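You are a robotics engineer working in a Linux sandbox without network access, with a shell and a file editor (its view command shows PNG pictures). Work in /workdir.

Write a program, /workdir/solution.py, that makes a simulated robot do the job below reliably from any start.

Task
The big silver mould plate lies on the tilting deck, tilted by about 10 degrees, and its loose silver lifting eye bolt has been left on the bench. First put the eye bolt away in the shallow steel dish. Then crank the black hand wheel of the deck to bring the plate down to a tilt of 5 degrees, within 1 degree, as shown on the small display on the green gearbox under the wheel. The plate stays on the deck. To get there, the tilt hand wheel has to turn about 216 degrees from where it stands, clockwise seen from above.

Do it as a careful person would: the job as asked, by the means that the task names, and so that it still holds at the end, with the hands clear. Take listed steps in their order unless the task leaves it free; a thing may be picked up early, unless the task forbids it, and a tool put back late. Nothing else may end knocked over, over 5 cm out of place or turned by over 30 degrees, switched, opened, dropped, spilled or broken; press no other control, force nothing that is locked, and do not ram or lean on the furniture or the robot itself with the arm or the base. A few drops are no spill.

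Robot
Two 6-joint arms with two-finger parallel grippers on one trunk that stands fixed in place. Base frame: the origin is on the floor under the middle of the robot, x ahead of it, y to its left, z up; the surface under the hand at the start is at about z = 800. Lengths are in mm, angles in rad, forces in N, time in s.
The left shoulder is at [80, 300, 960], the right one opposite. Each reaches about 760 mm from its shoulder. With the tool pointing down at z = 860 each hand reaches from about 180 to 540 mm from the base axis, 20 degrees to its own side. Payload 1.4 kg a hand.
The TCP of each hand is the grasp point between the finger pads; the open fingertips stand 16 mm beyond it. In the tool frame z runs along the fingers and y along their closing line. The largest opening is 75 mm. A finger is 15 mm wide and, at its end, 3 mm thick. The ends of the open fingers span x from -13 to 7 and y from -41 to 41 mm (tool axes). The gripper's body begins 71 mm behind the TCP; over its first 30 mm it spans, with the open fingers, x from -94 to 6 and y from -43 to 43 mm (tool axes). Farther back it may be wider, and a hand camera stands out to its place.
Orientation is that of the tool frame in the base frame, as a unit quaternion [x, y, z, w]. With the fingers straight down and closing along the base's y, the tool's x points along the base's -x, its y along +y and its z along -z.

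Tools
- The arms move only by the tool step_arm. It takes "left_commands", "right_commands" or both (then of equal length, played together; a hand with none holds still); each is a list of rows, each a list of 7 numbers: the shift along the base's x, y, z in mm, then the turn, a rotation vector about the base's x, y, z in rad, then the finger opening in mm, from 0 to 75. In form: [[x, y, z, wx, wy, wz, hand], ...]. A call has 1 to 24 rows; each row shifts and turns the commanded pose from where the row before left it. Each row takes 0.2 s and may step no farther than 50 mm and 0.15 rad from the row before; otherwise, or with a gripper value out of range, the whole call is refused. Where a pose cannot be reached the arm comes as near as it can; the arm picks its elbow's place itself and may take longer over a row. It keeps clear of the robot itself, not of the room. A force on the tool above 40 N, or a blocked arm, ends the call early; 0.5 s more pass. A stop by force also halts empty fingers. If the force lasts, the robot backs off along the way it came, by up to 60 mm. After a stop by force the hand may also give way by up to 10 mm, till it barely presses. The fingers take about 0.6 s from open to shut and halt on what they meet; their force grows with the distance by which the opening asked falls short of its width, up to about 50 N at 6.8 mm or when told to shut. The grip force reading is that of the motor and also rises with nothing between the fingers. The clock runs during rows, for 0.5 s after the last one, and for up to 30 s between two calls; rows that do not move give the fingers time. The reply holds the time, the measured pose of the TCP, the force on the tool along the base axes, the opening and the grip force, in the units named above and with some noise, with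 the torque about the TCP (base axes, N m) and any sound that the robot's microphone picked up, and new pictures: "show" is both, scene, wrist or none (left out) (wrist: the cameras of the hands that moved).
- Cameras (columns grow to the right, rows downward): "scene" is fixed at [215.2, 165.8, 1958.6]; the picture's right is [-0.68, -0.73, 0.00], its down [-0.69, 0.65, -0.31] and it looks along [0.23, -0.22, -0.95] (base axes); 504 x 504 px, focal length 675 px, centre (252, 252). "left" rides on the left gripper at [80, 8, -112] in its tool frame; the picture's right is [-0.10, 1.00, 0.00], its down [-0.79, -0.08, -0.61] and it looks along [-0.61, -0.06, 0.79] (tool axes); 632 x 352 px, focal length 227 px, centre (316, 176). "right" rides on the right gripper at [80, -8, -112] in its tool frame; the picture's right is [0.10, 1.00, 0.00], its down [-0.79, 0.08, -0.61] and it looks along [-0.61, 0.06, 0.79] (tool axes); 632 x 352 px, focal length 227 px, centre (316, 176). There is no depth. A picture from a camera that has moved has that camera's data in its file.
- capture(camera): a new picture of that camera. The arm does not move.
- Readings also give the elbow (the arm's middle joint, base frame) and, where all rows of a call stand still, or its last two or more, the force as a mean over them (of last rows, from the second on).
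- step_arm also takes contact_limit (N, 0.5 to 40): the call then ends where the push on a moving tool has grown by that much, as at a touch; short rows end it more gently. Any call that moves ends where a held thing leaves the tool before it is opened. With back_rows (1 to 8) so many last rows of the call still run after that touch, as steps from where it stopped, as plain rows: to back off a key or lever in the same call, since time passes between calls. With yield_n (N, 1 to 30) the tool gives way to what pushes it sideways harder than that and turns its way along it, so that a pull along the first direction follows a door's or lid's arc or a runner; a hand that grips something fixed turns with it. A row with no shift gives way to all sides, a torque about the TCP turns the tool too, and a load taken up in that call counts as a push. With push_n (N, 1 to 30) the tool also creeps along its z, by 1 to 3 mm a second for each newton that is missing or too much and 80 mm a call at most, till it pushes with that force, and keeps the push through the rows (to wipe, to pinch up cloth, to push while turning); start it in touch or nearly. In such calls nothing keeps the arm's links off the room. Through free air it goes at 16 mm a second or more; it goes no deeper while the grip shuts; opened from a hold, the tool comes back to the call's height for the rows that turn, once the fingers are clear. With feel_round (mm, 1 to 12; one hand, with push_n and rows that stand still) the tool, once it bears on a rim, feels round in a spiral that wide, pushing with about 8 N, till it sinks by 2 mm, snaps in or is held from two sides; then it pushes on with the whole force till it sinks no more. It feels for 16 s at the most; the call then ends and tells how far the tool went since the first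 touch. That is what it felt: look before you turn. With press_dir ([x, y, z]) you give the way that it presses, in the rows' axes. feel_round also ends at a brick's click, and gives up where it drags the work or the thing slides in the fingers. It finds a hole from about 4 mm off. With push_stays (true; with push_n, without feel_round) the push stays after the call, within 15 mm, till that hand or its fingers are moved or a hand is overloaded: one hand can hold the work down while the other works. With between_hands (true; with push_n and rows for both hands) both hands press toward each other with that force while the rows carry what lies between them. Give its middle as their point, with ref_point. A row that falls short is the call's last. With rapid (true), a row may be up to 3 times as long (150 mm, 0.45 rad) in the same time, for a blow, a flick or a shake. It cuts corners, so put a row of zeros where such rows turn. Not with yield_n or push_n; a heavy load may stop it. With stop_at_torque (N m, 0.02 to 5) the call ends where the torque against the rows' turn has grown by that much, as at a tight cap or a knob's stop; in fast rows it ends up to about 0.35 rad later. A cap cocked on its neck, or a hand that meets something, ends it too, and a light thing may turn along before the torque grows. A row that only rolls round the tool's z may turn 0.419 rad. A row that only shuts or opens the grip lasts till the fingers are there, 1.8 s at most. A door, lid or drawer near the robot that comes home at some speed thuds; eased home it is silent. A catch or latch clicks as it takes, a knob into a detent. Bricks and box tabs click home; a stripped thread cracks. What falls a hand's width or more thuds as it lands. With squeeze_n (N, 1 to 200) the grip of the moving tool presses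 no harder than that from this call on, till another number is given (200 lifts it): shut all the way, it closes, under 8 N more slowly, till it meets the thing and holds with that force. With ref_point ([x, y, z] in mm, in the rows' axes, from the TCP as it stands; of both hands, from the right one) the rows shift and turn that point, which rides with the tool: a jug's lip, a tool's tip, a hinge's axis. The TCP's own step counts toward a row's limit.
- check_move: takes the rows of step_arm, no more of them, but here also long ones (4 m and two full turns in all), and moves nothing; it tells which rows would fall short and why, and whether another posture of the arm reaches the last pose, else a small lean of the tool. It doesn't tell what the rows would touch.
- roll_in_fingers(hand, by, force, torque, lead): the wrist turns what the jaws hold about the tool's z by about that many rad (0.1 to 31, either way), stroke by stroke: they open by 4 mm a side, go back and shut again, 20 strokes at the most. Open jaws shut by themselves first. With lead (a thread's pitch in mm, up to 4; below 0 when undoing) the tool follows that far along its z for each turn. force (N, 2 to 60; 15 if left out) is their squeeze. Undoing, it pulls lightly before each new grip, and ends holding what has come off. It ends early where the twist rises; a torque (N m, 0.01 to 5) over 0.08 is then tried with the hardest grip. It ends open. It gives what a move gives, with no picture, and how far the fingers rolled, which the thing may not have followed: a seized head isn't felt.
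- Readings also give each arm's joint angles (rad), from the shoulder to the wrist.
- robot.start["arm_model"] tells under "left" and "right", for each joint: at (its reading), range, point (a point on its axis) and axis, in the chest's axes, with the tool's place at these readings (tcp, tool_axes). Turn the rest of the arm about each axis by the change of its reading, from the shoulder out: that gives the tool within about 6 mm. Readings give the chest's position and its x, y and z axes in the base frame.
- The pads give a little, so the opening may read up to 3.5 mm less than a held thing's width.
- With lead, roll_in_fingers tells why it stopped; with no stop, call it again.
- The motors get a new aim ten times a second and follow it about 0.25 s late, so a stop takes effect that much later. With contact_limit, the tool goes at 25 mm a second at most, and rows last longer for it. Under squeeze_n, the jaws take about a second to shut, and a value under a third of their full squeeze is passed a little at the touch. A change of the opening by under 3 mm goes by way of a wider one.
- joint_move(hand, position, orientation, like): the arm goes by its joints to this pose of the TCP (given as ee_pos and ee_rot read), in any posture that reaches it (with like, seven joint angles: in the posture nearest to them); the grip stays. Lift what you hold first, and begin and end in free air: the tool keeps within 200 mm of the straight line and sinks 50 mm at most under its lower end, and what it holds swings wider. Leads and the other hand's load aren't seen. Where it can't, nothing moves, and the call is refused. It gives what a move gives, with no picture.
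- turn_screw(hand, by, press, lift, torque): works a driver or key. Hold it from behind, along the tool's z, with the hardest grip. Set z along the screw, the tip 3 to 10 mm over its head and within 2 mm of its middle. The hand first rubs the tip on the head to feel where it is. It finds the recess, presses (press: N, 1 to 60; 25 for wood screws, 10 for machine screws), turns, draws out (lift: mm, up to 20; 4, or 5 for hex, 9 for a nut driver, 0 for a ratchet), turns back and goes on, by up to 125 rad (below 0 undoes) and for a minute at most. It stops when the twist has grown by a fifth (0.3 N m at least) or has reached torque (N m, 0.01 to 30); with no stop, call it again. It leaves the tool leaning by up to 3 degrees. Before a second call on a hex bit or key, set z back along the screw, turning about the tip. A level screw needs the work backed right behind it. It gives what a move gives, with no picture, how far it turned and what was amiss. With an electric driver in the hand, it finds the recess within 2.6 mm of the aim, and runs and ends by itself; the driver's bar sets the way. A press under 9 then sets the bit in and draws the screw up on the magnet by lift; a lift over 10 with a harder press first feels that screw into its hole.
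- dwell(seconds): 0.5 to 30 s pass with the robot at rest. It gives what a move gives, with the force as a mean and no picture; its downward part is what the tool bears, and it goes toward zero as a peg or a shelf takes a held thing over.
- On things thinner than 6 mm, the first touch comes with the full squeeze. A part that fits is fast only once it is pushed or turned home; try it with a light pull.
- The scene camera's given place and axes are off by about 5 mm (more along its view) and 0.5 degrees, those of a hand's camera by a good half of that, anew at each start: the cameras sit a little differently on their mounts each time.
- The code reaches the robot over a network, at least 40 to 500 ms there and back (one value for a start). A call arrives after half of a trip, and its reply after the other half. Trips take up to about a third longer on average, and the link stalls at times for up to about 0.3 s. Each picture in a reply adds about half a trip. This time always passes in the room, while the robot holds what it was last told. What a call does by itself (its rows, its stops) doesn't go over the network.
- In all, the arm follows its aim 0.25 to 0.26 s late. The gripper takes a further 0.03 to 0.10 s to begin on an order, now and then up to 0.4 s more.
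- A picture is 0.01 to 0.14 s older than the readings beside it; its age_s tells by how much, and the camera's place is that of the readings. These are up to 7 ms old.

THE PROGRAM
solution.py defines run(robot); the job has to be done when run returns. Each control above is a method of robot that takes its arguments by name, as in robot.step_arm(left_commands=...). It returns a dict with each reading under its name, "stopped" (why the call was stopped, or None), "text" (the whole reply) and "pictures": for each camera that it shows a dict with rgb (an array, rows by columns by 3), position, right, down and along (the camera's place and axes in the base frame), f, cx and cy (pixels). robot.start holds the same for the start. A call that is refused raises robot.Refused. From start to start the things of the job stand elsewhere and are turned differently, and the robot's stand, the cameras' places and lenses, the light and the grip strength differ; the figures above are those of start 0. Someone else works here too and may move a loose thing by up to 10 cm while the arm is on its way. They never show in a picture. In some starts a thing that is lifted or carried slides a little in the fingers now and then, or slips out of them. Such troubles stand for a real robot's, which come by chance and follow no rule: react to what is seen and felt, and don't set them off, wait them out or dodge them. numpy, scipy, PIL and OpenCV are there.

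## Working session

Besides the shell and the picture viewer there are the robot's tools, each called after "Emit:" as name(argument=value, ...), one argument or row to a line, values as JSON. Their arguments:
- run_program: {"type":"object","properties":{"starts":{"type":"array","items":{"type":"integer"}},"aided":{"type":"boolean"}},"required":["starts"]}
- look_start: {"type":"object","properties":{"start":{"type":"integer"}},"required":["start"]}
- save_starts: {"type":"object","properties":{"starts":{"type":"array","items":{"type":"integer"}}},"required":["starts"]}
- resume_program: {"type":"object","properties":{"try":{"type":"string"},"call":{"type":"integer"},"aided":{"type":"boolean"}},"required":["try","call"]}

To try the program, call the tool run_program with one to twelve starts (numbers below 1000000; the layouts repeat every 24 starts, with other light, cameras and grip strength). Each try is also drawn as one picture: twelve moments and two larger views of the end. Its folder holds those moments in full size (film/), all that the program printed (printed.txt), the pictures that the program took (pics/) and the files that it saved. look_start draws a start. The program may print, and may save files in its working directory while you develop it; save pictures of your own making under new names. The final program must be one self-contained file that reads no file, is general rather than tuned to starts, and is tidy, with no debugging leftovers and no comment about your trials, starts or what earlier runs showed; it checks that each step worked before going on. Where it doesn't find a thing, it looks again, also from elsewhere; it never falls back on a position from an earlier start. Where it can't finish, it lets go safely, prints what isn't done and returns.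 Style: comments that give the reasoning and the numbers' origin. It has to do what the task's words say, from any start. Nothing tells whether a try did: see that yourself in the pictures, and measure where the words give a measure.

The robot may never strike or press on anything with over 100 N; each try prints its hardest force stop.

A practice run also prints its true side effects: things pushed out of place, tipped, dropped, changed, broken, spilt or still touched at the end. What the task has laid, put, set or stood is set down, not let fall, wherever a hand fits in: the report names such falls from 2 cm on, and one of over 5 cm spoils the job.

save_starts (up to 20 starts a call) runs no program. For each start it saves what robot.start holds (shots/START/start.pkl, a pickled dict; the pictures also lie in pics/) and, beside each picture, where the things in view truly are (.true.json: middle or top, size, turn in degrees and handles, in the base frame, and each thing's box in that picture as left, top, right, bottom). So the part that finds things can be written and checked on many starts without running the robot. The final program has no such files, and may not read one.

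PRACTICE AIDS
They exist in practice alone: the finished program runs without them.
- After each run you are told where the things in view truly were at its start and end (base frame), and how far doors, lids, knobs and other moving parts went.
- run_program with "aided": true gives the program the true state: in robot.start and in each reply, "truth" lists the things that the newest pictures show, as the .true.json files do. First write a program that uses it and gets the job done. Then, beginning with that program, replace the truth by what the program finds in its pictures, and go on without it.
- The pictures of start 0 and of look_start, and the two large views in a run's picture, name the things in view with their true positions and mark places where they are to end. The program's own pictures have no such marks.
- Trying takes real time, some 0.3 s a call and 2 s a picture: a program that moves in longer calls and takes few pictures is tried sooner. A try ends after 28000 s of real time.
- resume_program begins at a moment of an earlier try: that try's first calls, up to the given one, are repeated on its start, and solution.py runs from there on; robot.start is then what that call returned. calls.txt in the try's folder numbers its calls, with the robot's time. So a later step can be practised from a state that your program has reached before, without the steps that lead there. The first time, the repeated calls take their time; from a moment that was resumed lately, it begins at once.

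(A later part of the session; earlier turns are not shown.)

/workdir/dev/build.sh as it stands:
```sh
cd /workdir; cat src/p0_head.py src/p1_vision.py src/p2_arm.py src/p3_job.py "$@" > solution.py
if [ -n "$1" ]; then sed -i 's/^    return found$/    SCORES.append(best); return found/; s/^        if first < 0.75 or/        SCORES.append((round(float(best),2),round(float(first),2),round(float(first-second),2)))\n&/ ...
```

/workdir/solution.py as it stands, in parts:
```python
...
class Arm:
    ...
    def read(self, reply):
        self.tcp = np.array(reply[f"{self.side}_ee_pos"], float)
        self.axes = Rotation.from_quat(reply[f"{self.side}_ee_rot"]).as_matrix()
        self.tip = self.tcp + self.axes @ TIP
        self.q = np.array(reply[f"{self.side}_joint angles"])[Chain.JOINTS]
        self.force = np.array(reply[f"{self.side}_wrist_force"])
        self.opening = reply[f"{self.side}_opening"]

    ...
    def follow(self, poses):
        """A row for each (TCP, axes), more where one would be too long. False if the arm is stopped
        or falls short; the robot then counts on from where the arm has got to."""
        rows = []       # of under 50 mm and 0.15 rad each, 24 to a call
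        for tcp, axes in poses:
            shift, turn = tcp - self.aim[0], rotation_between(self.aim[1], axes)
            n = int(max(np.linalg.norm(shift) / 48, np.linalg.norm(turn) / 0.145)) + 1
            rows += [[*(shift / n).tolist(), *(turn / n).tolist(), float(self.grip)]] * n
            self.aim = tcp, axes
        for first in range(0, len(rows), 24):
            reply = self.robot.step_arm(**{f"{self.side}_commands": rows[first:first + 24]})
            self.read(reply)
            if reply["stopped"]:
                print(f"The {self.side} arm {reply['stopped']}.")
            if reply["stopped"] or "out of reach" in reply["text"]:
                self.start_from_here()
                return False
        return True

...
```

```bash
cd /workdir && python3 - <<'E'
import glob,json,os,sys,numpy as np
from PIL import Image
import importlib.util
sp=importlib.util.spec_from_file_location('s','solution.py'); S=importlib.util.module_from_spec(sp); sp.loader.exec_module(S)
print(open(glob.glob('runs/040_start117/pics/003_scene.json')[0]).read()[:600])
for d in sorted(glob.glob('runs/039_*'))+sorted(glob.glob('runs/040_*')):
    pics=sorted(glob.glob(d+'/pics/*.png'))[3:]
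    cams=[p.split('_')[-1][0] for p in pics]
    out=[];t0=0;k=0
    for l in open(d+'/calls.txt'):
        w=l.split()
        if not w[0].isdigit(): continue
        t=float(w[1])
        if w[3]=='capture':
            c=cams[k];k+=1
            if c=='l':break
            out.append(f'[{c.upper()}]')
        elif w[3]=='step_arm': out.append(f'{t-t0:.1f}')
        t0=t
    s=' '.join(out)
    import re
    s=re.sub(r'(?:(?:0\.[789]|1\.[01]) ){5,}',lambda m:f'<{len(m.group(0).split())} steps> ',s)
    print(d[-3:],s)
E
```

```text
{"position": [292.5, -130.2, 1880.9], "right": [0.9037, -0.4281, 0.0], "down": [-0.4157, -0.8777, -0.2385], "along": [0.1021, 0.2156, -0.9711], "f": 531.3, "cx": 252.0, "cy": 252.0, "age_s": 0.043}
100 1.7 1.8 [S] [S] 3.4 [R] 2.2 1.1 1.0 [R] 1.7 <7 steps> [R] 2.4 1.7 1.5 1.4 3.4 [S] 3.4 [R] 2.2 1.0 [R] 1.7 <7 steps> [R] 2.3 1.6 1.0 1.6 1.4 1.4 1.3 1.1 [R] 1.7 <14 steps> 1.6 1.8 2.6 [S] [S] 3.4
101 1.7 1.6 [S] [S] 3.5 [R] 1.0 [R] 1.6 [R] 1.9 0.8 [R] 1.3 <6 steps> [R] 2.1 1.3 0.8 1.0 1.2 1.2 [R] 1.2 0.8 0.8 [R] 1.3 <16 steps> 1.4 1.5 3.3 [S] [S] 2.8
102 1.6 1.6 [S] [S] 2.9 [R] 2.1 [R] 1.2 1.4 [R] 2.1 0.8 [R] 1.5 0.8 0.9 0.8 0.8 [R] 2.0 1.5 0.8 1.2 1.2 [R] 1.4 0.8 1.2 1.3 [R] 1.2 0.8 0.8 1.2 [R] 1.3 0.8 0.8 [R] 1.2 <16 steps> 1.4 1.4 3.2 [S] [S] 3.4
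103 1.6 1.6 [S] [S] 4.4 [R] 1.9 0.8 [R] 1.3 1.1 [R] 2.1 0.8 [R] 1.4 <6 steps> [R] 2.3 1.6 0.8 0.7 1.2 1.2 2.2 1.0 3.6 [S] 4.0 [R] 2.1 0.7 [R] 1.4 <6 steps> [R] 2.1 1.4 0.8 1.1 1.2 1.2 [R] 1.4 0.8 0.8 [R] 1.2 <16 steps> 1.4 1.6 3.0 [S] [S] 3.2
104 1.6 1.7 [S] [S] 4.5 [R] 2.1 0.8 [R] 1.6 1.2 [R] 2.2 0.8 [R] 1.3 <10 steps> [R] 2.0 1.4 1.0 0.9 0.8 1.4 1.3 1.2 1.2 1.2 1.2 [R] 1.7 0.8 [R] 1.3 <17 steps> 1.4 1.4 3.5 [S] [S] 3.3
105 1.7 1.5 [S] [S] 3.0 [R] 2.0 0.7 0.8 0.7 [R] 1.3 <6 steps> [R] 1.5 <11 steps> [R] 2.2 1.6 0.8 0.7 1.2 1.1 1.2 1.1 1.2 [R] 1.2 <15 steps> 1.4 1.5 3.0 [S] [S] 3.2
106 1.7 1.8 [S] [S] 2.6 [R] 1.2 [R] 1.1 [R] 2.0 1.0 [R] 1.8 0.9 1.0 0.9 1.2 0.9 0.9 1.0 [R] 2.4 1.8 0.9 1.4 1.3 1.4 [R] 1.5 <14 steps> 1.6 1.8 2.5 [S] [S] 3.6
107 1.7 1.8 [S] [S] 2.9 [R] 2.3 [R] 1.8 <10 steps> [R] 2.4 1.9 1.0 1.3 1.4 1.4 [R] 1.6 1.0 0.9 [R] 1.5 <17 steps> 1.6 1.8 3.4 [S] [S] 3.5
108 1.7 1.7 [S] [S] 2.7 [R] 2.1 1.0 [R] 1.7 <7 steps> [R] 2.4 1.8 0.9 1.2 1.1 1.2 [R] 1.5 1.0 [R] 1.5 <7 steps> 1.6 1.3 2.9 [S] [S] 3.8
109 1.6 1.6 [S] [S] 3.0 [R] 1.8 [R] 1.4 <6 steps> [R] 2.1 1.4 0.8 1.1 1.2 1.2 [R] 1.2 0.8 0.8 [R] 1.2 <16 steps> 2.2 1.5 2.6 [S] [S] 3.5
110 1.6 1.7 [S] [S] 4.6 [R] 2.1 [R] 1.3 <10 steps> [R] 2.1 1.6 0.9 1.2 1.4 1.2 1.4 1.3 [R] 1.3 0.8 [R] 1.3 <17 steps> 1.4 1.6 3.3 [S] [S] 2.9
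111 1.9 2.3 [S] [S] 3.1 [R] 2.3 1.0 [R] 1.8 <7 steps> [R] 2.4 1.9 1.0 1.0 1.5 1.4 1.4 [R] 1.4 1.2 <13 steps> 1.6 1.9 3.0 [S] [S] 3.8
112 1.8 1.8 [S] [S] 5.1 [R] 2.4 [R] 3.0 [R] 1.3 [R] 2.4 1.0 [R] 1.9 <6 steps> [R] 2.5 1.7 1.0 1.5 1.2 1.6 1.3 4.5 [S] 3.4 [R] 1.9 1.6 2.7 1.0 1.1 2.1 1.0 2.1 1.6 2.8 [S] 4.5 [R] 2.5 1.0 [R] 1.9 <8 steps> [R] 2.5 1.6 1.2 1.1 1.7 1.3 4.3 [S] 4.4 [R] 2.6 1.1 [R] 1.8 <6 steps> [R] 2.6 1.6 1.1 1.4 1.5 1.0 [R] 1.6 1.1 [R] 1.6 <14 steps> 1.8 1.9 3.9 [S] [S] 3.8
113 1.7 1.7 [S] [S] 4.7 [R] 2.1 0.9 0.8 0.8 [R] 1.5 <8 steps> [R] 2.3 1.5 0.8 0.8 1.2 1.3 1.2 [R] 1.4 [R] 1.2 <16 steps> 1.4 1.6 4.1 [S] [S] 2.8
114 1.6 1.6 [S] [S] 3.0 [R] 1.7 0.8 0.8 0.7 [R] 1.5 <9 steps> [R] 2.5 1.3 0.9 1.1 1.2 1.2 [R] 1.2 0.8 0.8 [R] 1.2 <18 steps> 1.8 1.6 3.0 [S] [S] 3.4
115 1.7 1.8 [S] [S] 3.3 [R] 2.2 [R] 1.7 <6 steps> [R] 2.3 1.8 1.0 1.4 1.3 1.3 [R] 1.4 [R] 1.4 <15 steps> 2.0 1.7 2.2 [S] [S] 3.6
116 1.6 1.7 [S] [S] 5.2 [R] 2.2 0.8 [R] 1.6 <7 steps> [R] 2.2 1.6 0.8 1.3 1.2 [R] 1.2 0.8 0.8 [R] 1.2 <16 steps> 1.8 1.6 4.2 [S] [S] 3.6
117 1.6 1.7 [S] [S] 3.3 [R] 2.1 0.9 [R] 1.6 <11 steps> [R] 2.1 1.5 1.5 1.3 3.7 [S] 3.3 [R] 1.5 [R] 2.3 0.9 [R] 1.8 <10 steps> [R] 2.1 1.5 0.8 0.9 1.4 1.3 1.2 1.3 1.4 1.1 2.5 [S] [S] 3.0
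118 1.7 2.0 [S] [S] 3.1 [R] 2.3 [R] 1.7 <10 steps> [R] 2.4 1.8 1.6 1.2 3.2 [S] 2.9 [R] 2.4 [R] 2.0 <10 steps> [R] 2.3 1.8 1.1 1.0 1.4 1.4 1.6 1.4 [R] 1.5 1.0 1.0 [R] 1.5 <16 steps> 1.6 1.8 2.8 [S] [S] 4.1
119 1.6 1.6 [S] [S] 3.1 [R] 2.3 [R] 1.2 1.2 [R] 2.2 0.7 [R] 1.5 <7 steps> [R] 2.2 1.4 0.7 0.8 1.2 1.2 1.2 1.2 [R] <15 steps> 1.4 1.6 3.4 [S] [S] 2.8
120 1.6 1.6 [S] [S] 4.5 [R] 1.9 0.8 [R] 1.4 <8 steps> [R] 2.0 1.4 1.4 1.0 4.0 [S] 4.3 [R] 2.1 0.7 0.8 [R] 1.5 <7 steps> [R] 2.3 1.4 0.8 1.2 1.2 1.2 1.4 1.2 0.7 [R] 1.2 <14 steps> 1.4 1.5 2.9 [S] [S] 3.0
121 1.7 1.9 [S] [S] 3.6 [R] 2.5 [R] 1.8 <7 steps> [R] 2.8 1.7 1.6 1.5 3.5 [S] 3.6 [R] 2.2 [R] 1.8 <11 steps> [R] 2.4 1.6 1.1 1.0 1.4 1.5 1.5 1.4 [R] 1.8 1.1 1.0 1.0 [R] 1.7 1.0 [R] 1.7 <16 steps> 1.6 1.8 2.9 [S] [S] 3.6
122 1.6 1.5 [S] [S] 2.6 [R] 1.9 [R] 1.3 <7 steps> [R] 2.0 1.6 0.8 1.2 1.2 1.3 [R] 1.2 0.7 0.8 [R] 1.2 <18 steps> 1.4 1.3 3.4 [S] [S] 3.2
123 1.7 1.8 [S] [S] 4.1 [R] 2.0 1.0 0.9 0.9 [R] 1.5 <10 steps> [R] 2.2 1.7 0.9 0.9 1.3 1.2 1.5 1.0 3.4 [S] 3.9 [R] 2.4 0.8 0.9 0.9 [R] 1.7 <9 steps> [R] 2.4 1.5 0.9 0.9 1.3 1.3 1.3 1.3 [R] 1.4 0.9 [R] 1.4 0.9 0.9 0.9 [R] 1.3 <15 steps> 1.5 1.7 3.3 [S] [S] 2.9
```

Emit:
run_program(
  starts=[1000,1001,1002,1003,1004,1005,1006,1007,1008,1009,1010,1011],
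)

```text
start 1000: the program ran to its end; ended at 158 s after 110 calls; force stops 0; side effects: none; picture: runs/041_start1000/film.png
truly, at the start (base frame, mm): eye bolt middle [301.0, -89.0, 804.0], turned 113.0 degrees; steel parts dish middle [460.0, -197.0, 821.0], turned -25.0 degrees; tilt hand wheel middle [596.0, 5.0, 1021.0], turned to 455.7 degrees (shut 0.0, open 2160.0)
truly, at the end (base frame, mm): eye bolt middle [465.0, -198.0, 818.0], turned 83.0 degrees; steel parts dish middle [460.0, -197.0, 821.0], turned -25.0 degrees; tilt hand wheel middle [601.0, 23.0, 1021.0], turned to 236.9 degrees (shut 0.0, open 2160.0)
truly, parts that move: tilt hand wheel turns from 0 (shut) to 2160 (open) degrees: 455.7 at the start, 236.9 to 455.7 on the way, 236.9 at the end
The eye bolt lies in the dish.
The display shows 4.9 degrees.

start 1001: the program ran to its end; ended at 130 s after 94 calls; force stops 0; side effects: none; picture: runs/041_start1001/film.png
truly, at the start (base frame, mm): eye bolt middle [385.0, 49.0, 804.0], turned -64.0 degrees; steel parts dish middle [399.0, -129.0, 821.0], turned -107.0 degrees; tilt hand wheel middle [596.0, 105.0, 1021.0], turned to 455.7 degrees (shut 0.0, open 2160.0)
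truly, at the end (base frame, mm): eye bolt middle [338.0, -145.0, 818.0], turned -82.0 degrees; steel parts dish middle [339.0, -142.0, 821.0], turned -107.0 degrees; tilt hand wheel middle [600.0, 124.0, 1021.0], turned to 240.1 degrees (shut 0.0, open 2160.0)
truly, parts that move: tilt hand wheel turns from 0 (shut) to 2160 (open) degrees: 455.7 at the start, 240.1 to 455.7 on the way, 240.1 at the end
The eye bolt lies in the dish.
The display shows 5.0 degrees.

start 1002: the program ran to its end; ended at 134 s after 96 calls; force stops 0; side effects: none; picture: runs/041_start1002/film.png
truly, at the start (base frame, mm): eye bolt middle [382.0, -160.0, 804.0], turned 142.0 degrees; steel parts dish middle [547.0, -115.0, 821.0], turned -170.0 degrees; tilt hand wheel middle [546.0, 5.0, 1021.0], turned to 455.7 degrees (shut 0.0, open 2160.0); tilting deck middle [769.0, 480.0, 889.0], turned to 9.5 degrees (shut 0.0, open 45.0); mould plate middle [775.0, 484.0, 993.0], turned -90.0 degrees
truly, at the end (base frame, mm): eye bolt middle [547.0, -127.0, 818.0], turned -160.0 degrees; steel parts dish middle [547.0, -115.0, 821.0], turned -170.0 degrees; tilt hand wheel middle [550.0, 24.0, 1021.0], turned to 243.3 degrees (shut 0.0, open 2160.0)
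truly, parts that move: tilt hand wheel turns from 0 (shut) to 2160 (open) degrees: 455.7 at the start, 243.3 to 455.7 on the way, 243.3 at the end; tilting deck turns from 0 (shut) to 45 (open) degrees: 9.5 at the start, 9.5 to 9.5 on the way, 9.5 at the end
The eye bolt lies in the dish.
The display shows 5.1 degrees.

start 1003: the program ran to its end; ended at 165 s after 106 calls; force stops 0; side effects: none; picture: runs/041_start1003/film.png
truly, at the start (base frame, mm): eye bolt middle [340.0, -47.0, 804.0], turned -4.0 degrees; steel parts dish middle [380.0, -219.0, 821.0], turned -18.0 degrees; tilt hand wheel middle [596.0, 5.0, 1021.0], turned to 455.7 degrees (shut 0.0, open 2160.0)
truly, at the end (base frame, mm): eye bolt middle [388.0, -215.0, 818.0], turned 14.0 degrees; steel parts dish middle [380.0, -219.0, 821.0], turned -18.0 degrees; tilt hand wheel middle [600.0, 23.0, 1021.0], turned to 237.0 degrees (shut 0.0, open 2160.0)
truly, parts that move: tilt hand wheel turns from 0 (shut) to 2160 (open) degrees: 455.7 at the start, 237 to 455.7 on the way, 237 at the end
The eye bolt lies in the dish.
The display shows 4.9 degrees.

start 1004: the program ran to its end; ended at 187 s after 114 calls; force stops 0; side effects: none; picture: runs/041_start1004/film.png
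truly, at the start (base frame, mm): eye bolt middle [281.0, -106.0, 804.0], turned 118.0 degrees; steel parts dish middle [429.0, -69.0, 821.0], turned -161.0 degrees; tilt hand wheel middle [596.0, 5.0, 1021.0], turned to 455.7 degrees (shut 0.0, open 2160.0)
truly, at the end (base frame, mm): eye bolt middle [428.0, -67.0, 818.0], turned 77.0 degrees; steel parts dish middle [429.0, -69.0, 821.0], turned -161.0 degrees; tilt hand wheel middle [600.0, 24.0, 1021.0], turned to 239.8 degrees (shut 0.0, open 2160.0)
truly, parts that move: tilt hand wheel turns from 0 (shut) to 2160 (open) degrees: 455.7 at the start, 239.8 to 455.7 on the way, 239.8 at the end
The eye bolt lies in the dish.
The display shows 5.0 degrees.

start 1005: the program ran to its end; ended at 164 s after 112 calls; force stops 0; side effects: none; picture: runs/041_start1005/film.png
truly, at the start (base frame, mm): eye bolt middle [353.0, 28.0, 804.0], turned -156.0 degrees; steel parts dish middle [362.0, -132.0, 821.0], turned -50.0 degrees; tilt hand wheel middle [546.0, 105.0, 1021.0], turned to 455.7 degrees (shut 0.0, open 2160.0)
truly, at the end (base frame, mm): eye bolt middle [365.0, -135.0, 818.0], turned -150.0 degrees; steel parts dish middle [362.0, -132.0, 821.0], turned -50.0 degrees; tilt hand wheel middle [550.0, 124.0, 1021.0], turned to 242.1 degrees (shut 0.0, open 2160.0)
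truly, parts that move: tilt hand wheel turns from 0 (shut) to 2160 (open) degrees: 455.7 at the start, 242.1 to 455.7 on the way, 242.1 at the end
The eye bolt lies in the dish.
The display shows 5.0 degrees.

start 1006: the program ran to its end; ended at 162 s after 112 calls; force stops 0; side effects: none; picture: runs/041_start1006/film.png
truly, at the start (base frame, mm): eye bolt middle [340.0, -45.0, 804.0], turned -140.0 degrees; steel parts dish middle [548.0, -304.0, 821.0], turned 81.0 degrees; tilt hand wheel middle [646.0, 5.0, 1021.0], turned to 455.7 degrees (shut 0.0, open 2160.0)
truly, at the end (base frame, mm): eye bolt middle [554.0, -308.0, 818.0], turned -114.0 degrees; steel parts dish middle [548.0, -304.0, 821.0], turned 81.0 degrees; tilt hand wheel middle [650.0, 24.0, 1021.0], turned to 240.7 degrees (shut 0.0, open 2160.0)
truly, parts that move: tilt hand wheel turns from 0 (shut) to 2160 (open) degrees: 455.7 at the start, 240.7 to 455.7 on the way, 240.7 at the end
The eye bolt lies in the dish.
The display shows 5.0 degrees.

start 1007: the program ran to its end; ended at 125 s after 91 calls; force stops 0; side effects: none; picture: runs/041_start1007/film.png
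truly, at the start (base frame, mm): eye bolt middle [330.0, -16.0, 804.0], turned -118.0 degrees; steel parts dish middle [522.0, -225.0, 821.0], turned 142.0 degrees; tilt hand wheel middle [546.0, 105.0, 1021.0], turned to 455.7 degrees (shut 0.0, open 2160.0)
truly, at the end (base frame, mm): eye bolt middle [521.0, -236.0, 818.0], turned -127.0 degrees; steel parts dish middle [522.0, -225.0, 821.0], turned 142.0 degrees; tilt hand wheel middle [550.0, 124.0, 1021.0], turned to 240.8 degrees (shut 0.0, open 2160.0)
truly, parts that move: tilt hand wheel turns from 0 (shut) to 2160 (open) degrees: 455.7 at the start, 240.8 to 455.7 on the way, 240.8 at the end
The eye bolt lies in the dish.
The display shows 5.0 degrees.

start 1008: the program ran to its end; ended at 150 s after 110 calls; force stops 0; side effects: none; picture: runs/041_start1008/film.png
truly, at the start (base frame, mm): eye bolt middle [334.0, -109.0, 804.0], turned -83.0 degrees; steel parts dish middle [587.0, -233.0, 821.0], turned -14.0 degrees; tilt hand wheel middle [546.0, 55.0, 1021.0], turned to 455.7 degrees (shut 0.0, open 2160.0); tilting deck middle [769.0, 530.0, 889.0], turned to 9.5 degrees (shut 0.0, open 45.0)
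truly, at the end (base frame, mm): eye bolt middle [592.0, -236.0, 818.0], turned -129.0 degrees; steel parts dish middle [587.0, -233.0, 821.0], turned -14.0 degrees; tilt hand wheel middle [550.0, 74.0, 1021.0], turned to 239.3 degrees (shut 0.0, open 2160.0)
truly, parts that move: tilt hand wheel turns from 0 (shut) to 2160 (open) degrees: 455.7 at the start, 239.3 to 455.7 on the way, 239.3 at the end; tilting deck turns from 0 (shut) to 45 (open) degrees: 9.5 at the start, 9.5 to 9.5 on the way, 9.5 at the end
The eye bolt lies in the dish.
The display shows 5.0 degrees.

start 1009: the program ran to its end; ended at 133 s after 100 calls; force stops 0; side effects: none; picture: runs/041_start1009/film.png
truly, at the start (base frame, mm): eye bolt middle [459.0, -53.0, 804.0], turned 143.0 degrees; steel parts dish middle [564.0, -268.0, 821.0], turned -161.0 degrees; tilt hand wheel middle [596.0, 55.0, 1021.0], turned to 455.7 degrees (shut 0.0, open 2160.0)
truly, at the end (base frame, mm): eye bolt middle [566.0, -267.0, 818.0], turned 164.0 degrees; steel parts dish middle [564.0, -268.0, 821.0], turned -161.0 degrees; tilt hand wheel middle [600.0, 74.0, 1021.0], turned to 240.2 degrees (shut 0.0, open 2160.0)
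truly, parts that move: tilt hand wheel turns from 0 (shut) to 2160 (open) degrees: 455.7 at the start, 240.2 to 455.7 on the way, 240.2 at the end
The eye bolt lies in the dish.
The display shows 5.0 degrees.

start 1010: the program ran to its end; ended at 124 s after 94 calls; force stops 0; side effects: none; picture: runs/041_start1010/film.png
truly, at the start (base frame, mm): eye bolt middle [326.0, -104.0, 804.0], turned 1.0 degrees; steel parts dish middle [556.0, -65.0, 821.0], turned 79.0 degrees; tilt hand wheel middle [596.0, 55.0, 1021.0], turned to 455.7 degrees (shut 0.0, open 2160.0)
truly, at the end (base frame, mm): eye bolt middle [566.0, -64.0, 818.0], turned -4.0 degrees; steel parts dish middle [556.0, -65.0, 821.0], turned 79.0 degrees; tilt hand wheel middle [600.0, 74.0, 1021.0], turned to 240.9 degrees (shut 0.0, open 2160.0)
truly, parts that move: tilt hand wheel turns from 0 (shut) to 2160 (open) degrees: 455.7 at the start, 240.9 to 455.7 on the way, 240.9 at the end
The eye bolt lies in the dish.
The display shows 5.0 degrees.

start 1011: the program ran to its end; ended at 135 s after 101 calls; force stops 0; side effects: none; picture: runs/041_start1011/film.png
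truly, at the start (base frame, mm): eye bolt middle [273.0, 19.0, 804.0], turned 146.0 degrees; steel parts dish middle [573.0, -127.0, 821.0], turned 78.0 degrees; tilt hand wheel middle [546.0, 105.0, 1021.0], turned to 455.7 degrees (shut 0.0, open 2160.0)
truly, at the end (base frame, mm): eye bolt middle [572.0, -121.0, 818.0], turned -179.0 degrees; steel parts dish middle [573.0, -127.0, 821.0], turned 78.0 degrees; tilt hand wheel middle [550.0, 124.0, 1021.0], turned to 240.3 degrees (shut 0.0, open 2160.0)
truly, parts that move: tilt hand wheel turns from 0 (shut) to 2160 (open) degrees: 455.7 at the start, 240.3 to 455.7 on the way, 240.3 at the end
The eye bolt lies in the dish.
The display shows 5.0 degrees.
```

Emit:
run_program(
  starts=[1012,1013,1014,1015,1016,1017,1018,1019,1020,1021,1022,1023],
)

```text
start 1012: the program ran to its end; ended at 168 s after 98 calls; force stops 0; side effects: none; picture: runs/042_start1012/film.png
truly, at the start (base frame, mm): eye bolt middle [329.0, -8.0, 804.0], turned 30.0 degrees; steel parts dish middle [396.0, -162.0, 821.0], turned -86.0 degrees; tilt hand wheel middle [546.0, 55.0, 1021.0], turned to 455.7 degrees (shut 0.0, open 2160.0); tilting deck middle [769.0, 530.0, 889.0], turned to 9.5 degrees (shut 0.0, open 45.0)
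truly, at the end (base frame, mm): eye bolt middle [405.0, -159.0, 818.0], turned 18.0 degrees; steel parts dish middle [396.0, -162.0, 821.0], turned -86.0 degrees; tilt hand wheel middle [551.0, 73.0, 1021.0], turned to 236.3 degrees (shut 0.0, open 2160.0)
truly, parts that move: tilt hand wheel turns from 0 (shut) to 2160 (open) degrees: 455.7 at the start, 236.3 to 455.7 on the way, 236.3 at the end; tilting deck turns from 0 (shut) to 45 (open) degrees: 9.5 at the start, 9.5 to 9.5 on the way, 9.5 at the end
The eye bolt lies in the dish.
The display shows 4.9 degrees.

start 1013: the program ran to its end; ended at 144 s after 98 calls; force stops 0; side effects: none; picture: runs/042_start1013/film.png
truly, at the start (base frame, mm): eye bolt middle [266.0, 21.0, 804.0], turned -127.0 degrees; steel parts dish middle [438.0, -22.0, 821.0], turned -13.0 degrees; tilt hand wheel middle [546.0, 105.0, 1021.0], turned to 455.7 degrees (shut 0.0, open 2160.0)
truly, at the end (base frame, mm): eye bolt middle [434.0, -28.0, 818.0], turned -143.0 degrees; steel parts dish middle [438.0, -22.0, 821.0], turned -13.0 degrees; tilt hand wheel middle [550.0, 124.0, 1021.0], turned to 238.6 degrees (shut 0.0, open 2160.0)
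truly, parts that move: tilt hand wheel turns from 0 (shut) to 2160 (open) degrees: 455.7 at the start, 238.6 to 455.7 on the way, 238.6 at the end
The eye bolt lies in the dish.
The display shows 5.0 degrees.

start 1014: the program ran to its end; ended at 121 s after 86 calls; force stops 0; side effects: none; picture: runs/042_start1014/film.png
truly, at the start (base frame, mm): eye bolt middle [282.0, -63.0, 804.0], turned -4.0 degrees; steel parts dish middle [425.0, -65.0, 821.0], turned 95.0 degrees; tilt hand wheel middle [596.0, 55.0, 1021.0], turned to 455.7 degrees (shut 0.0, open 2160.0)
truly, at the end (base frame, mm): eye bolt middle [429.0, -61.0, 818.0], turned -9.0 degrees; steel parts dish middle [425.0, -65.0, 821.0], turned 95.0 degrees; tilt hand wheel middle [600.0, 74.0, 1021.0], turned to 239.1 degrees (shut 0.0, open 2160.0)
truly, parts that move: tilt hand wheel turns from 0 (shut) to 2160 (open) degrees: 455.7 at the start, 239.1 to 455.7 on the way, 239.1 at the end
The eye bolt lies in the dish.
The display shows 5.0 degrees.

start 1015: the program ran to its end; ended at 133 s after 89 calls; force stops 0; side effects: none; picture: runs/042_start1015/film.png
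truly, at the start (base frame, mm): eye bolt middle [354.0, -32.0, 804.0], turned -74.0 degrees; steel parts dish middle [534.0, -201.0, 821.0], turned 120.0 degrees; tilt hand wheel middle [596.0, 55.0, 1021.0], turned to 455.7 degrees (shut 0.0, open 2160.0)
truly, at the end (base frame, mm): eye bolt middle [540.0, -206.0, 818.0], turned -100.0 degrees; steel parts dish middle [534.0, -201.0, 821.0], turned 120.0 degrees; tilt hand wheel middle [600.0, 74.0, 1021.0], turned to 239.9 degrees (shut 0.0, open 2160.0)
truly, parts that move: tilt hand wheel turns from 0 (shut) to 2160 (open) degrees: 455.7 at the start, 239.9 to 455.7 on the way, 239.9 at the end
The eye bolt lies in the dish.
The display shows 5.0 degrees.

start 1016: the program ran to its end; ended at 138 s after 94 calls; force stops 0; side effects: none; picture: runs/042_start1016/film.png
truly, at the start (base frame, mm): eye bolt middle [346.0, -24.0, 804.0], turned 90.0 degrees; steel parts dish middle [556.0, -80.0, 821.0], turned 129.0 degrees; tilt hand wheel middle [596.0, 55.0, 1021.0], turned to 455.7 degrees (shut 0.0, open 2160.0)
truly, at the end (base frame, mm): eye bolt middle [554.0, -88.0, 818.0], turned 27.0 degrees; steel parts dish middle [556.0, -80.0, 821.0], turned 129.0 degrees; tilt hand wheel middle [600.0, 74.0, 1021.0], turned to 240.1 degrees (shut 0.0, open 2160.0)
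truly, parts that move: tilt hand wheel turns from 0 (shut) to 2160 (open) degrees: 455.7 at the start, 240.1 to 455.7 on the way, 240.1 at the end
The eye bolt lies in the dish.
The display shows 5.0 degrees.

start 1017: the program ran to its end; ended at 173 s after 97 calls; force stops 0; side effects: none; picture: runs/042_start1017/film.png
truly, at the start (base frame, mm): eye bolt middle [283.0, -70.0, 804.0], turned -164.0 degrees; steel parts dish middle [563.0, -183.0, 821.0], turned -171.0 degrees; tilt hand wheel middle [596.0, 55.0, 1021.0], turned to 455.7 degrees (shut 0.0, open 2160.0)
truly, at the end (base frame, mm): eye bolt middle [576.0, -188.0, 818.0], turned -126.0 degrees; steel parts dish middle [563.0, -183.0, 821.0], turned -171.0 degrees; tilt hand wheel middle [600.0, 74.0, 1021.0], turned to 241.1 degrees (shut 0.0, open 2160.0)
truly, parts that move: tilt hand wheel turns from 0 (shut) to 2160 (open) degrees: 455.7 at the start, 241.1 to 455.7 on the way, 241.1 at the end
The eye bolt lies in the dish.
The display shows 5.0 degrees.

start 1018: the program ran to its end; ended at 144 s after 106 calls; force stops 0; side effects: none; picture: runs/042_start1018/film.png
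truly, at the start (base frame, mm): eye bolt middle [282.0, -114.0, 804.0], turned -162.0 degrees; steel parts dish middle [458.0, -195.0, 821.0], turned -76.0 degrees; tilt hand wheel middle [546.0, 5.0, 1021.0], turned to 455.7 degrees (shut 0.0, open 2160.0); tilting deck middle [769.0, 480.0, 889.0], turned to 9.5 degrees (shut 0.0, open 45.0); mould plate middle [775.0, 484.0, 993.0], turned -90.0 degrees
truly, at the end (base frame, mm): eye bolt middle [473.0, -194.0, 818.0], turned 169.0 degrees; steel parts dish middle [458.0, -195.0, 821.0], turned -76.0 degrees; tilt hand wheel middle [550.0, 24.0, 1021.0], turned to 242.3 degrees (shut 0.0, open 2160.0)
truly, parts that move: tilt hand wheel turns from 0 (shut) to 2160 (open) degrees: 455.7 at the start, 242.3 to 455.7 on the way, 242.3 at the end; tilting deck turns from 0 (shut) to 45 (open) degrees: 9.5 at the start, 9.5 to 9.5 on the way, 9.5 at the end
The eye bolt lies in the dish.
The display shows 5.0 degrees.

start 1019: the program ran to its end; ended at 140 s after 99 calls; force stops 0; side effects: none; picture: runs/042_start1019/film.png
truly, at the start (base frame, mm): eye bolt middle [329.0, -96.0, 804.0], turned 26.0 degrees; steel parts dish middle [486.0, -135.0, 821.0], turned -70.0 degrees; tilt hand wheel middle [596.0, 55.0, 1021.0], turned to 455.7 degrees (shut 0.0, open 2160.0)
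truly, at the end (base frame, mm): eye bolt middle [485.0, -131.0, 818.0], turned 22.0 degrees; steel parts dish middle [486.0, -135.0, 821.0], turned -70.0 degrees; tilt hand wheel middle [600.0, 74.0, 1021.0], turned to 239.2 degrees (shut 0.0, open 2160.0)
truly, parts that move: tilt hand wheel turns from 0 (shut) to 2160 (open) degrees: 455.7 at the start, 239.2 to 455.7 on the way, 239.2 at the end
The eye bolt lies in the dish.
The display shows 5.0 degrees.

start 1020: the program ran to its end; ended at 225 s after 156 calls; force stops 0; side effects: none; picture: runs/042_start1020/film.png
truly, at the start (base frame, mm): eye bolt middle [286.0, -110.0, 804.0], turned -169.0 degrees; steel parts dish middle [455.0, -107.0, 821.0], turned 103.0 degrees; tilt hand wheel middle [596.0, 5.0, 1021.0], turned to 455.7 degrees (shut 0.0, open 2160.0)
truly, at the end (base frame, mm): eye bolt middle [471.0, -95.0, 818.0], turned -131.0 degrees; steel parts dish middle [455.0, -107.0, 821.0], turned 103.0 degrees; tilt hand wheel middle [600.0, 24.0, 1021.0], turned to 239.6 degrees (shut 0.0, open 2160.0)
truly, parts that move: tilt hand wheel turns from 0 (shut) to 2160 (open) degrees: 455.7 at the start, 239.6 to 455.7 on the way, 239.6 at the end
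The eye bolt lies in the dish.
The display shows 5.0 degrees.

start 1021: the program ran to its end; ended at 167 s after 108 calls; force stops 0; side effects: none; picture: runs/042_start1021/film.png
truly, at the start (base frame, mm): eye bolt middle [354.0, -190.0, 804.0], turned -119.0 degrees; steel parts dish middle [520.0, -290.0, 821.0], turned -133.0 degrees; tilt hand wheel middle [596.0, 5.0, 1021.0], turned to 455.7 degrees (shut 0.0, open 2160.0)
truly, at the end (base frame, mm): eye bolt middle [529.0, -295.0, 818.0], turned -135.0 degrees; steel parts dish middle [520.0, -290.0, 821.0], turned -133.0 degrees; tilt hand wheel middle [600.0, 24.0, 1021.0], turned to 239.9 degrees (shut 0.0, open 2160.0)
truly, parts that move: tilt hand wheel turns from 0 (shut) to 2160 (open) degrees: 455.7 at the start, 239.9 to 455.7 on the way, 239.9 at the end
The eye bolt lies in the dish.
The display shows 5.0 degrees.

start 1022: the program ran to its end; ended at 170 s after 97 calls; force stops 0; side effects: none; picture: runs/042_start1022/film.png
truly, at the start (base frame, mm): eye bolt middle [280.0, 60.0, 804.0], turned -81.0 degrees; steel parts dish middle [549.0, -151.0, 821.0], turned 120.0 degrees; tilt hand wheel middle [596.0, 105.0, 1021.0], turned to 455.7 degrees (shut 0.0, open 2160.0)
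truly, at the end (base frame, mm): eye bolt middle [546.0, -158.0, 818.0], turned -119.0 degrees; steel parts dish middle [549.0, -151.0, 821.0], turned 120.0 degrees; tilt hand wheel middle [600.0, 124.0, 1021.0], turned to 239.6 degrees (shut 0.0, open 2160.0)
truly, parts that move: tilt hand wheel turns from 0 (shut) to 2160 (open) degrees: 455.7 at the start, 239.6 to 455.7 on the way, 239.6 at the end
The eye bolt lies in the dish.
The display shows 5.0 degrees.

start 1023: the program ran to its end; ended at 136 s after 106 calls; force stops 0; side effects: none; picture: runs/042_start1023/film.png
truly, at the start (base frame, mm): eye bolt middle [265.0, -78.0, 804.0], turned -17.0 degrees; steel parts dish middle [490.0, -159.0, 821.0], turned -29.0 degrees; tilt hand wheel middle [546.0, 5.0, 1021.0], turned to 455.7 degrees (shut 0.0, open 2160.0); tilting deck middle [769.0, 480.0, 889.0], turned to 9.5 degrees (shut 0.0, open 45.0); mould plate middle [775.0, 484.0, 993.0], turned -90.0 degrees
truly, at the end (base frame, mm): eye bolt middle [495.0, -162.0, 818.0], turned -6.0 degrees; steel parts dish middle [490.0, -159.0, 821.0], turned -29.0 degrees; tilt hand wheel middle [549.0, 24.0, 1021.0], turned to 246.0 degrees (shut 0.0, open 2160.0)
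truly, parts that move: tilt hand wheel turns from 0 (shut) to 2160 (open) degrees: 455.7 at the start, 246 to 455.7 on the way, 246 at the end; tilting deck turns from 0 (shut) to 45 (open) degrees: 9.5 at the start, 9.5 to 9.5 on the way, 9.5 at the end
The eye bolt lies in the dish.
The display shows 5.1 degrees.
```

```bash
cd /workdir && md5sum solution.py dev/final_v1.py runs/039_start100/solution.py runs/042_start1023/solution.py && python3 - <<'E'
import glob,re
from PIL import Image,ImageDraw
ds=sorted(glob.glob('runs/041_*'))+sorted(glob.glob('runs/042_*'))
W,H=260,170
M=Image.new('RGB',(W*6,H*4)); N=Image.new('RGB',(252*6,252*4))
for i,d in enumerate(ds):
    im=Image.open(sorted(glob.glob(d+'/pics/*_left.png'))[-1]).convert('RGB').crop((186,0,446,170)).rotate(180)
    ImageDraw.Draw(im).text((3,3),d[-4:],fill=(255,255,0)); M.paste(im,(W*(i%6),H*(i//6)))
    im=Image.open(sorted(glob.glob(d+'/pics/*_scene.png'))[-1]).convert('RGB').resize((252,252),Image.LANCZOS)
    ImageDraw.Draw(im).text((3,3),d[-4:],fill=(255,255,0)); N.paste(im,(252*(i%6),252*(i//6)))
M.save('view/displays2.png'); N.save('view/ends2.png')
for d in ds:
    cams=[p.split('_')[-1][0] for p in sorted(glob.glob(d+'/pics/*.png'))[3:]]
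    out=[];t0=0;k=0
    for l in open(d+'/calls.txt'):
        w=l.split()
        if not w[0].isdigit(): continue
        t=float(w[1])
        if w[3]=='capture':
            c=cams[k];k+=1
            if c=='l':break
            out.append(f'[{c.upper()}]')
        elif w[3]=='step_arm': out.append(f'{t-t0:.1f}')
        t0=t
    s=re.sub(r'(?:(?:0\.[789]|1\.[0123]) ){6,}',lambda m:f'<{len(m.group(0).split())} steps> ',' '.join(out))
    print(d[-4:],s)
E
```

```text
829e81e42c92a1b4a04bab341d42ab3f  solution.py
829e81e42c92a1b4a04bab341d42ab3f  dev/final_v1.py
829e81e42c92a1b4a04bab341d42ab3f  runs/039_start100/solution.py
829e81e42c92a1b4a04bab341d42ab3f  runs/042_start1023/solution.py
1000 1.6 1.6 [S] [S] 4.6 [R] 2.1 0.8 [R] 1.7 <6 steps> [R] 2.1 1.6 0.8 0.8 1.3 1.1 1.2 [R] 1.3 0.8 0.8 [R] <17 steps> 1.4 1.6 3.6 [S] [S] 3.5
1001 1.7 1.6 [S] [S] 4.7 [R] 2.0 0.8 [R] 1.7 <8 steps> [R] 2.0 1.4 0.8 0.8 1.2 1.2 1.2 [R] 1.7 [R] <16 steps> 1.4 1.6 4.0 [S] [S] 2.9
1002 1.6 1.8 [S] [S] 2.9 [R] 1.9 0.7 [R] 1.5 <7 steps> [R] 2.0 1.4 0.8 1.2 1.2 1.1 [R] 1.2 0.8 [R] <17 steps> 1.8 1.5 3.0 [S] [S] 3.5
1003 1.7 1.8 [S] [S] 2.9 [R] 2.2 [R] 1.6 <11 steps> [R] 2.3 1.7 0.9 1.4 1.4 1.3 [R] 1.4 [R] 1.4 <14 steps> 1.5 1.8 2.1 [S] [S] 3.6
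1004 1.7 2.0 [S] [S] 5.2 [R] 2.4 1.0 [R] 1.6 1.8 [R] 2.4 [R] 1.8 <9 steps> [R] 2.4 1.6 1.1 1.4 1.4 [R] 1.6 1.0 1.1 [R] 1.6 <15 steps> 1.8 1.8 3.9 [S] [S] 3.7
1005 1.7 1.7 [S] [S] 3.6 [R] 2.1 [R] 1.7 <7 steps> [R] 2.2 1.5 1.0 0.9 1.5 1.2 3.5 [S] 3.3 [R] 2.2 [R] 1.7 <10 steps> [R] 2.6 1.5 1.0 1.3 1.4 1.3 [R] 1.5 [R] 1.4 <15 steps> 1.9 1.7 2.7 [S] [S] 3.1
1006 1.6 1.6 [S] [S] 3.0 [R] 2.1 [R] 1.3 2.6 [R] 1.8 0.8 [R] 1.6 <8 steps> [R] 2.4 1.4 0.8 0.8 1.2 1.2 1.3 1.4 [R] <15 steps> 1.8 1.6 3.2 [S] [S] 3.7
1007 1.6 1.6 [S] [S] 3.3 [R] 1.1 [R] 2.0 0.7 [R] 1.5 <6 steps> [R] 2.2 1.5 <6 steps> [R] 1.2 [R] <15 steps> 1.4 1.6 2.8 [S] [S] 2.9
1008 1.7 1.6 [S] [S] 4.4 [R] 1.9 0.9 [R] 1.5 <8 steps> [R] 2.0 1.4 <7 steps> [R] 1.3 0.8 [R] <18 steps> 1.4 1.6 3.0 [S] [S] 3.1
1009 1.6 1.6 [S] [S] 3.5 [R] 2.4 0.8 [R] 1.6 <6 steps> [R] 2.1 1.4 <7 steps> [R] 1.3 0.9 0.8 [R] 1.2 [R] 1.3 0.8 0.8 [R] <15 steps> 1.5 1.6 2.7 [S] [S] 3.3
1010 1.6 1.5 [S] [S] 2.6 [R] 1.9 0.8 [R] 1.4 0.7 0.8 0.7 0.8 0.8 [R] 2.0 1.5 0.8 1.2 1.2 1.1 1.2 [R] 1.2 0.8 [R] <19 steps> 1.5 3.4 [S] [S] 3.2
1011 1.6 1.6 [S] [S] 5.8 [R] 5.8 1.1 [R] 1.2 [R] 2.0 0.7 [R] 1.4 <6 steps> [R] 2.0 <6 steps> [R] 1.2 0.7 [R] <20 steps> 1.6 3.2 [S] [S] 3.0
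1012 1.8 1.9 [S] [S] 3.7 [R] 2.3 [R] 1.9 <11 steps> [R] 2.5 1.7 1.1 1.1 1.6 1.5 1.6 1.2 [R] 1.7 1.2 1.2 [R] 1.9 <16 steps> 1.8 1.9 2.8 [S] [S] 3.6
1013 1.8 1.7 [S] [S] 3.7 [R] 2.5 [R] 2.5 [R] 1.7 [R] 2.2 [R] 1.5 <7 steps> [R] 2.5 1.5 0.9 0.9 1.2 1.4 1.3 [R] 1.4 0.9 1.0 [R] 1.4 <13 steps> 1.5 1.7 3.4 [S] [S] 2.8
1014 1.6 1.7 [S] [S] 2.9 [R] 1.1 [R] 1.9 0.8 [R] 1.5 0.8 0.8 0.9 0.8 [R] 2.0 1.7 0.8 0.8 1.3 1.2 [R] 1.8 [R] <14 steps> 1.4 1.7 3.2 [S] [S] 3.3
1015 1.7 1.7 [S] [S] 4.6 [R] 2.1 0.9 0.9 [R] 1.6 <7 steps> [R] 2.5 1.6 0.9 1.3 1.5 1.3 1.3 [R] 1.4 <14 steps> 1.9 1.6 3.7 [S] [S] 3.4
1016 1.9 1.6 [S] [S] 4.5 [R] 2.5 [R] 1.5 <6 steps> [R] 2.3 1.7 0.9 1.6 1.5 1.5 1.3 1.3 1.3 1.2 [R] 1.6 0.9 [R] <17 steps> 1.5 1.7 3.6 [S] [S] 3.5
1017 1.8 2.1 [S] [S] 3.6 [R] 2.6 [R] 3.1 [R] 3.4 [R] 2.6 1.1 [R] 2.0 <6 steps> [R] 2.6 1.8 1.2 1.8 1.8 1.6 1.5 [R] 1.9 1.2 [R] 1.6 <14 steps> 2.0 1.9 3.4 [S] [S] 3.8
1018 1.6 1.6 [S] [S] 2.4 [R] 1.9 0.8 [R] 2.5 [R] 3.3 [S] 3.1 [R] 1.8 0.8 [R] 1.4 <7 steps> [R] 2.0 1.4 <6 steps> [R] 1.4 [R] <15 steps> 1.4 1.6 2.4 [S] [S] 3.4
1019 1.6 1.8 [S] [S] 2.8 [R] 2.2 0.9 0.9 [R] 1.6 <6 steps> [R] 2.4 1.7 0.9 1.4 1.3 1.3 [R] 1.5 0.9 0.9 0.9 [R] 1.4 0.9 [R] 1.4 0.9 [R] <17 steps> 1.5 1.7 2.9 [S] [S] 3.3
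1020 1.8 1.7 [S] [S] 2.7 [R] 2.0 0.9 [R] 2.7 [R] 3.3 [S] 3.3 [R] 2.2 1.0 1.0 1.0 [R] 2.6 [R] 2.7 0.9 [R] 2.6 [R] 2.7 0.9 [R] 2.7 [R] 2.6 1.0 [R] 2.5 [R] 2.6 1.0 [R] 2.6 [R] 2.7 0.9 [R] 2.6 [R] 2.7 1.0 [R] 2.7 [R] 2.5 0.9 [R] 2.6 [R] 2.8 0.9 [R] 2.7 [R] 2.7 0.9 [R] 1.7 <7 steps> [R] 2.2 1.8 0.9 1.0 1.2 1.4 1.4 0.9 [R] 1.4 <13 steps> 1.5 1.8 3.0 [S] [S] 3.6
1021 1.7 1.8 [S] [S] 3.3 [R] 2.1 1.0 [R] 1.7 <7 steps> [R] 2.3 1.6 1.0 1.4 1.4 1.4 [R] 1.5 1.0 1.0 [R] 1.6 <15 steps> 1.6 1.8 2.9 [S] [S] 3.8
1022 1.8 1.9 [S] [S] 5.0 [R] 2.8 1.1 [R] 2.1 <7 steps> [R] 2.6 2.0 1.1 1.2 1.5 1.6 1.6 1.5 1.6 [R] 1.9 1.2 1.2 [R] 1.8 <18 steps> 2.1 2.1 3.5 [S] [S] 3.5
1023 1.6 1.8 [S] [S] 2.9 [R] 2.0 0.8 0.8 0.8 [R] 1.2 1.0 [R] 1.9 0.8 [R] <9 steps> [R] 2.3 1.4 0.8 1.2 1.3 1.2 [R] 1.4 0.8 0.8 0.8 [R] <17 steps> 1.4 1.9 2.8 [S] [S] 3.6
```

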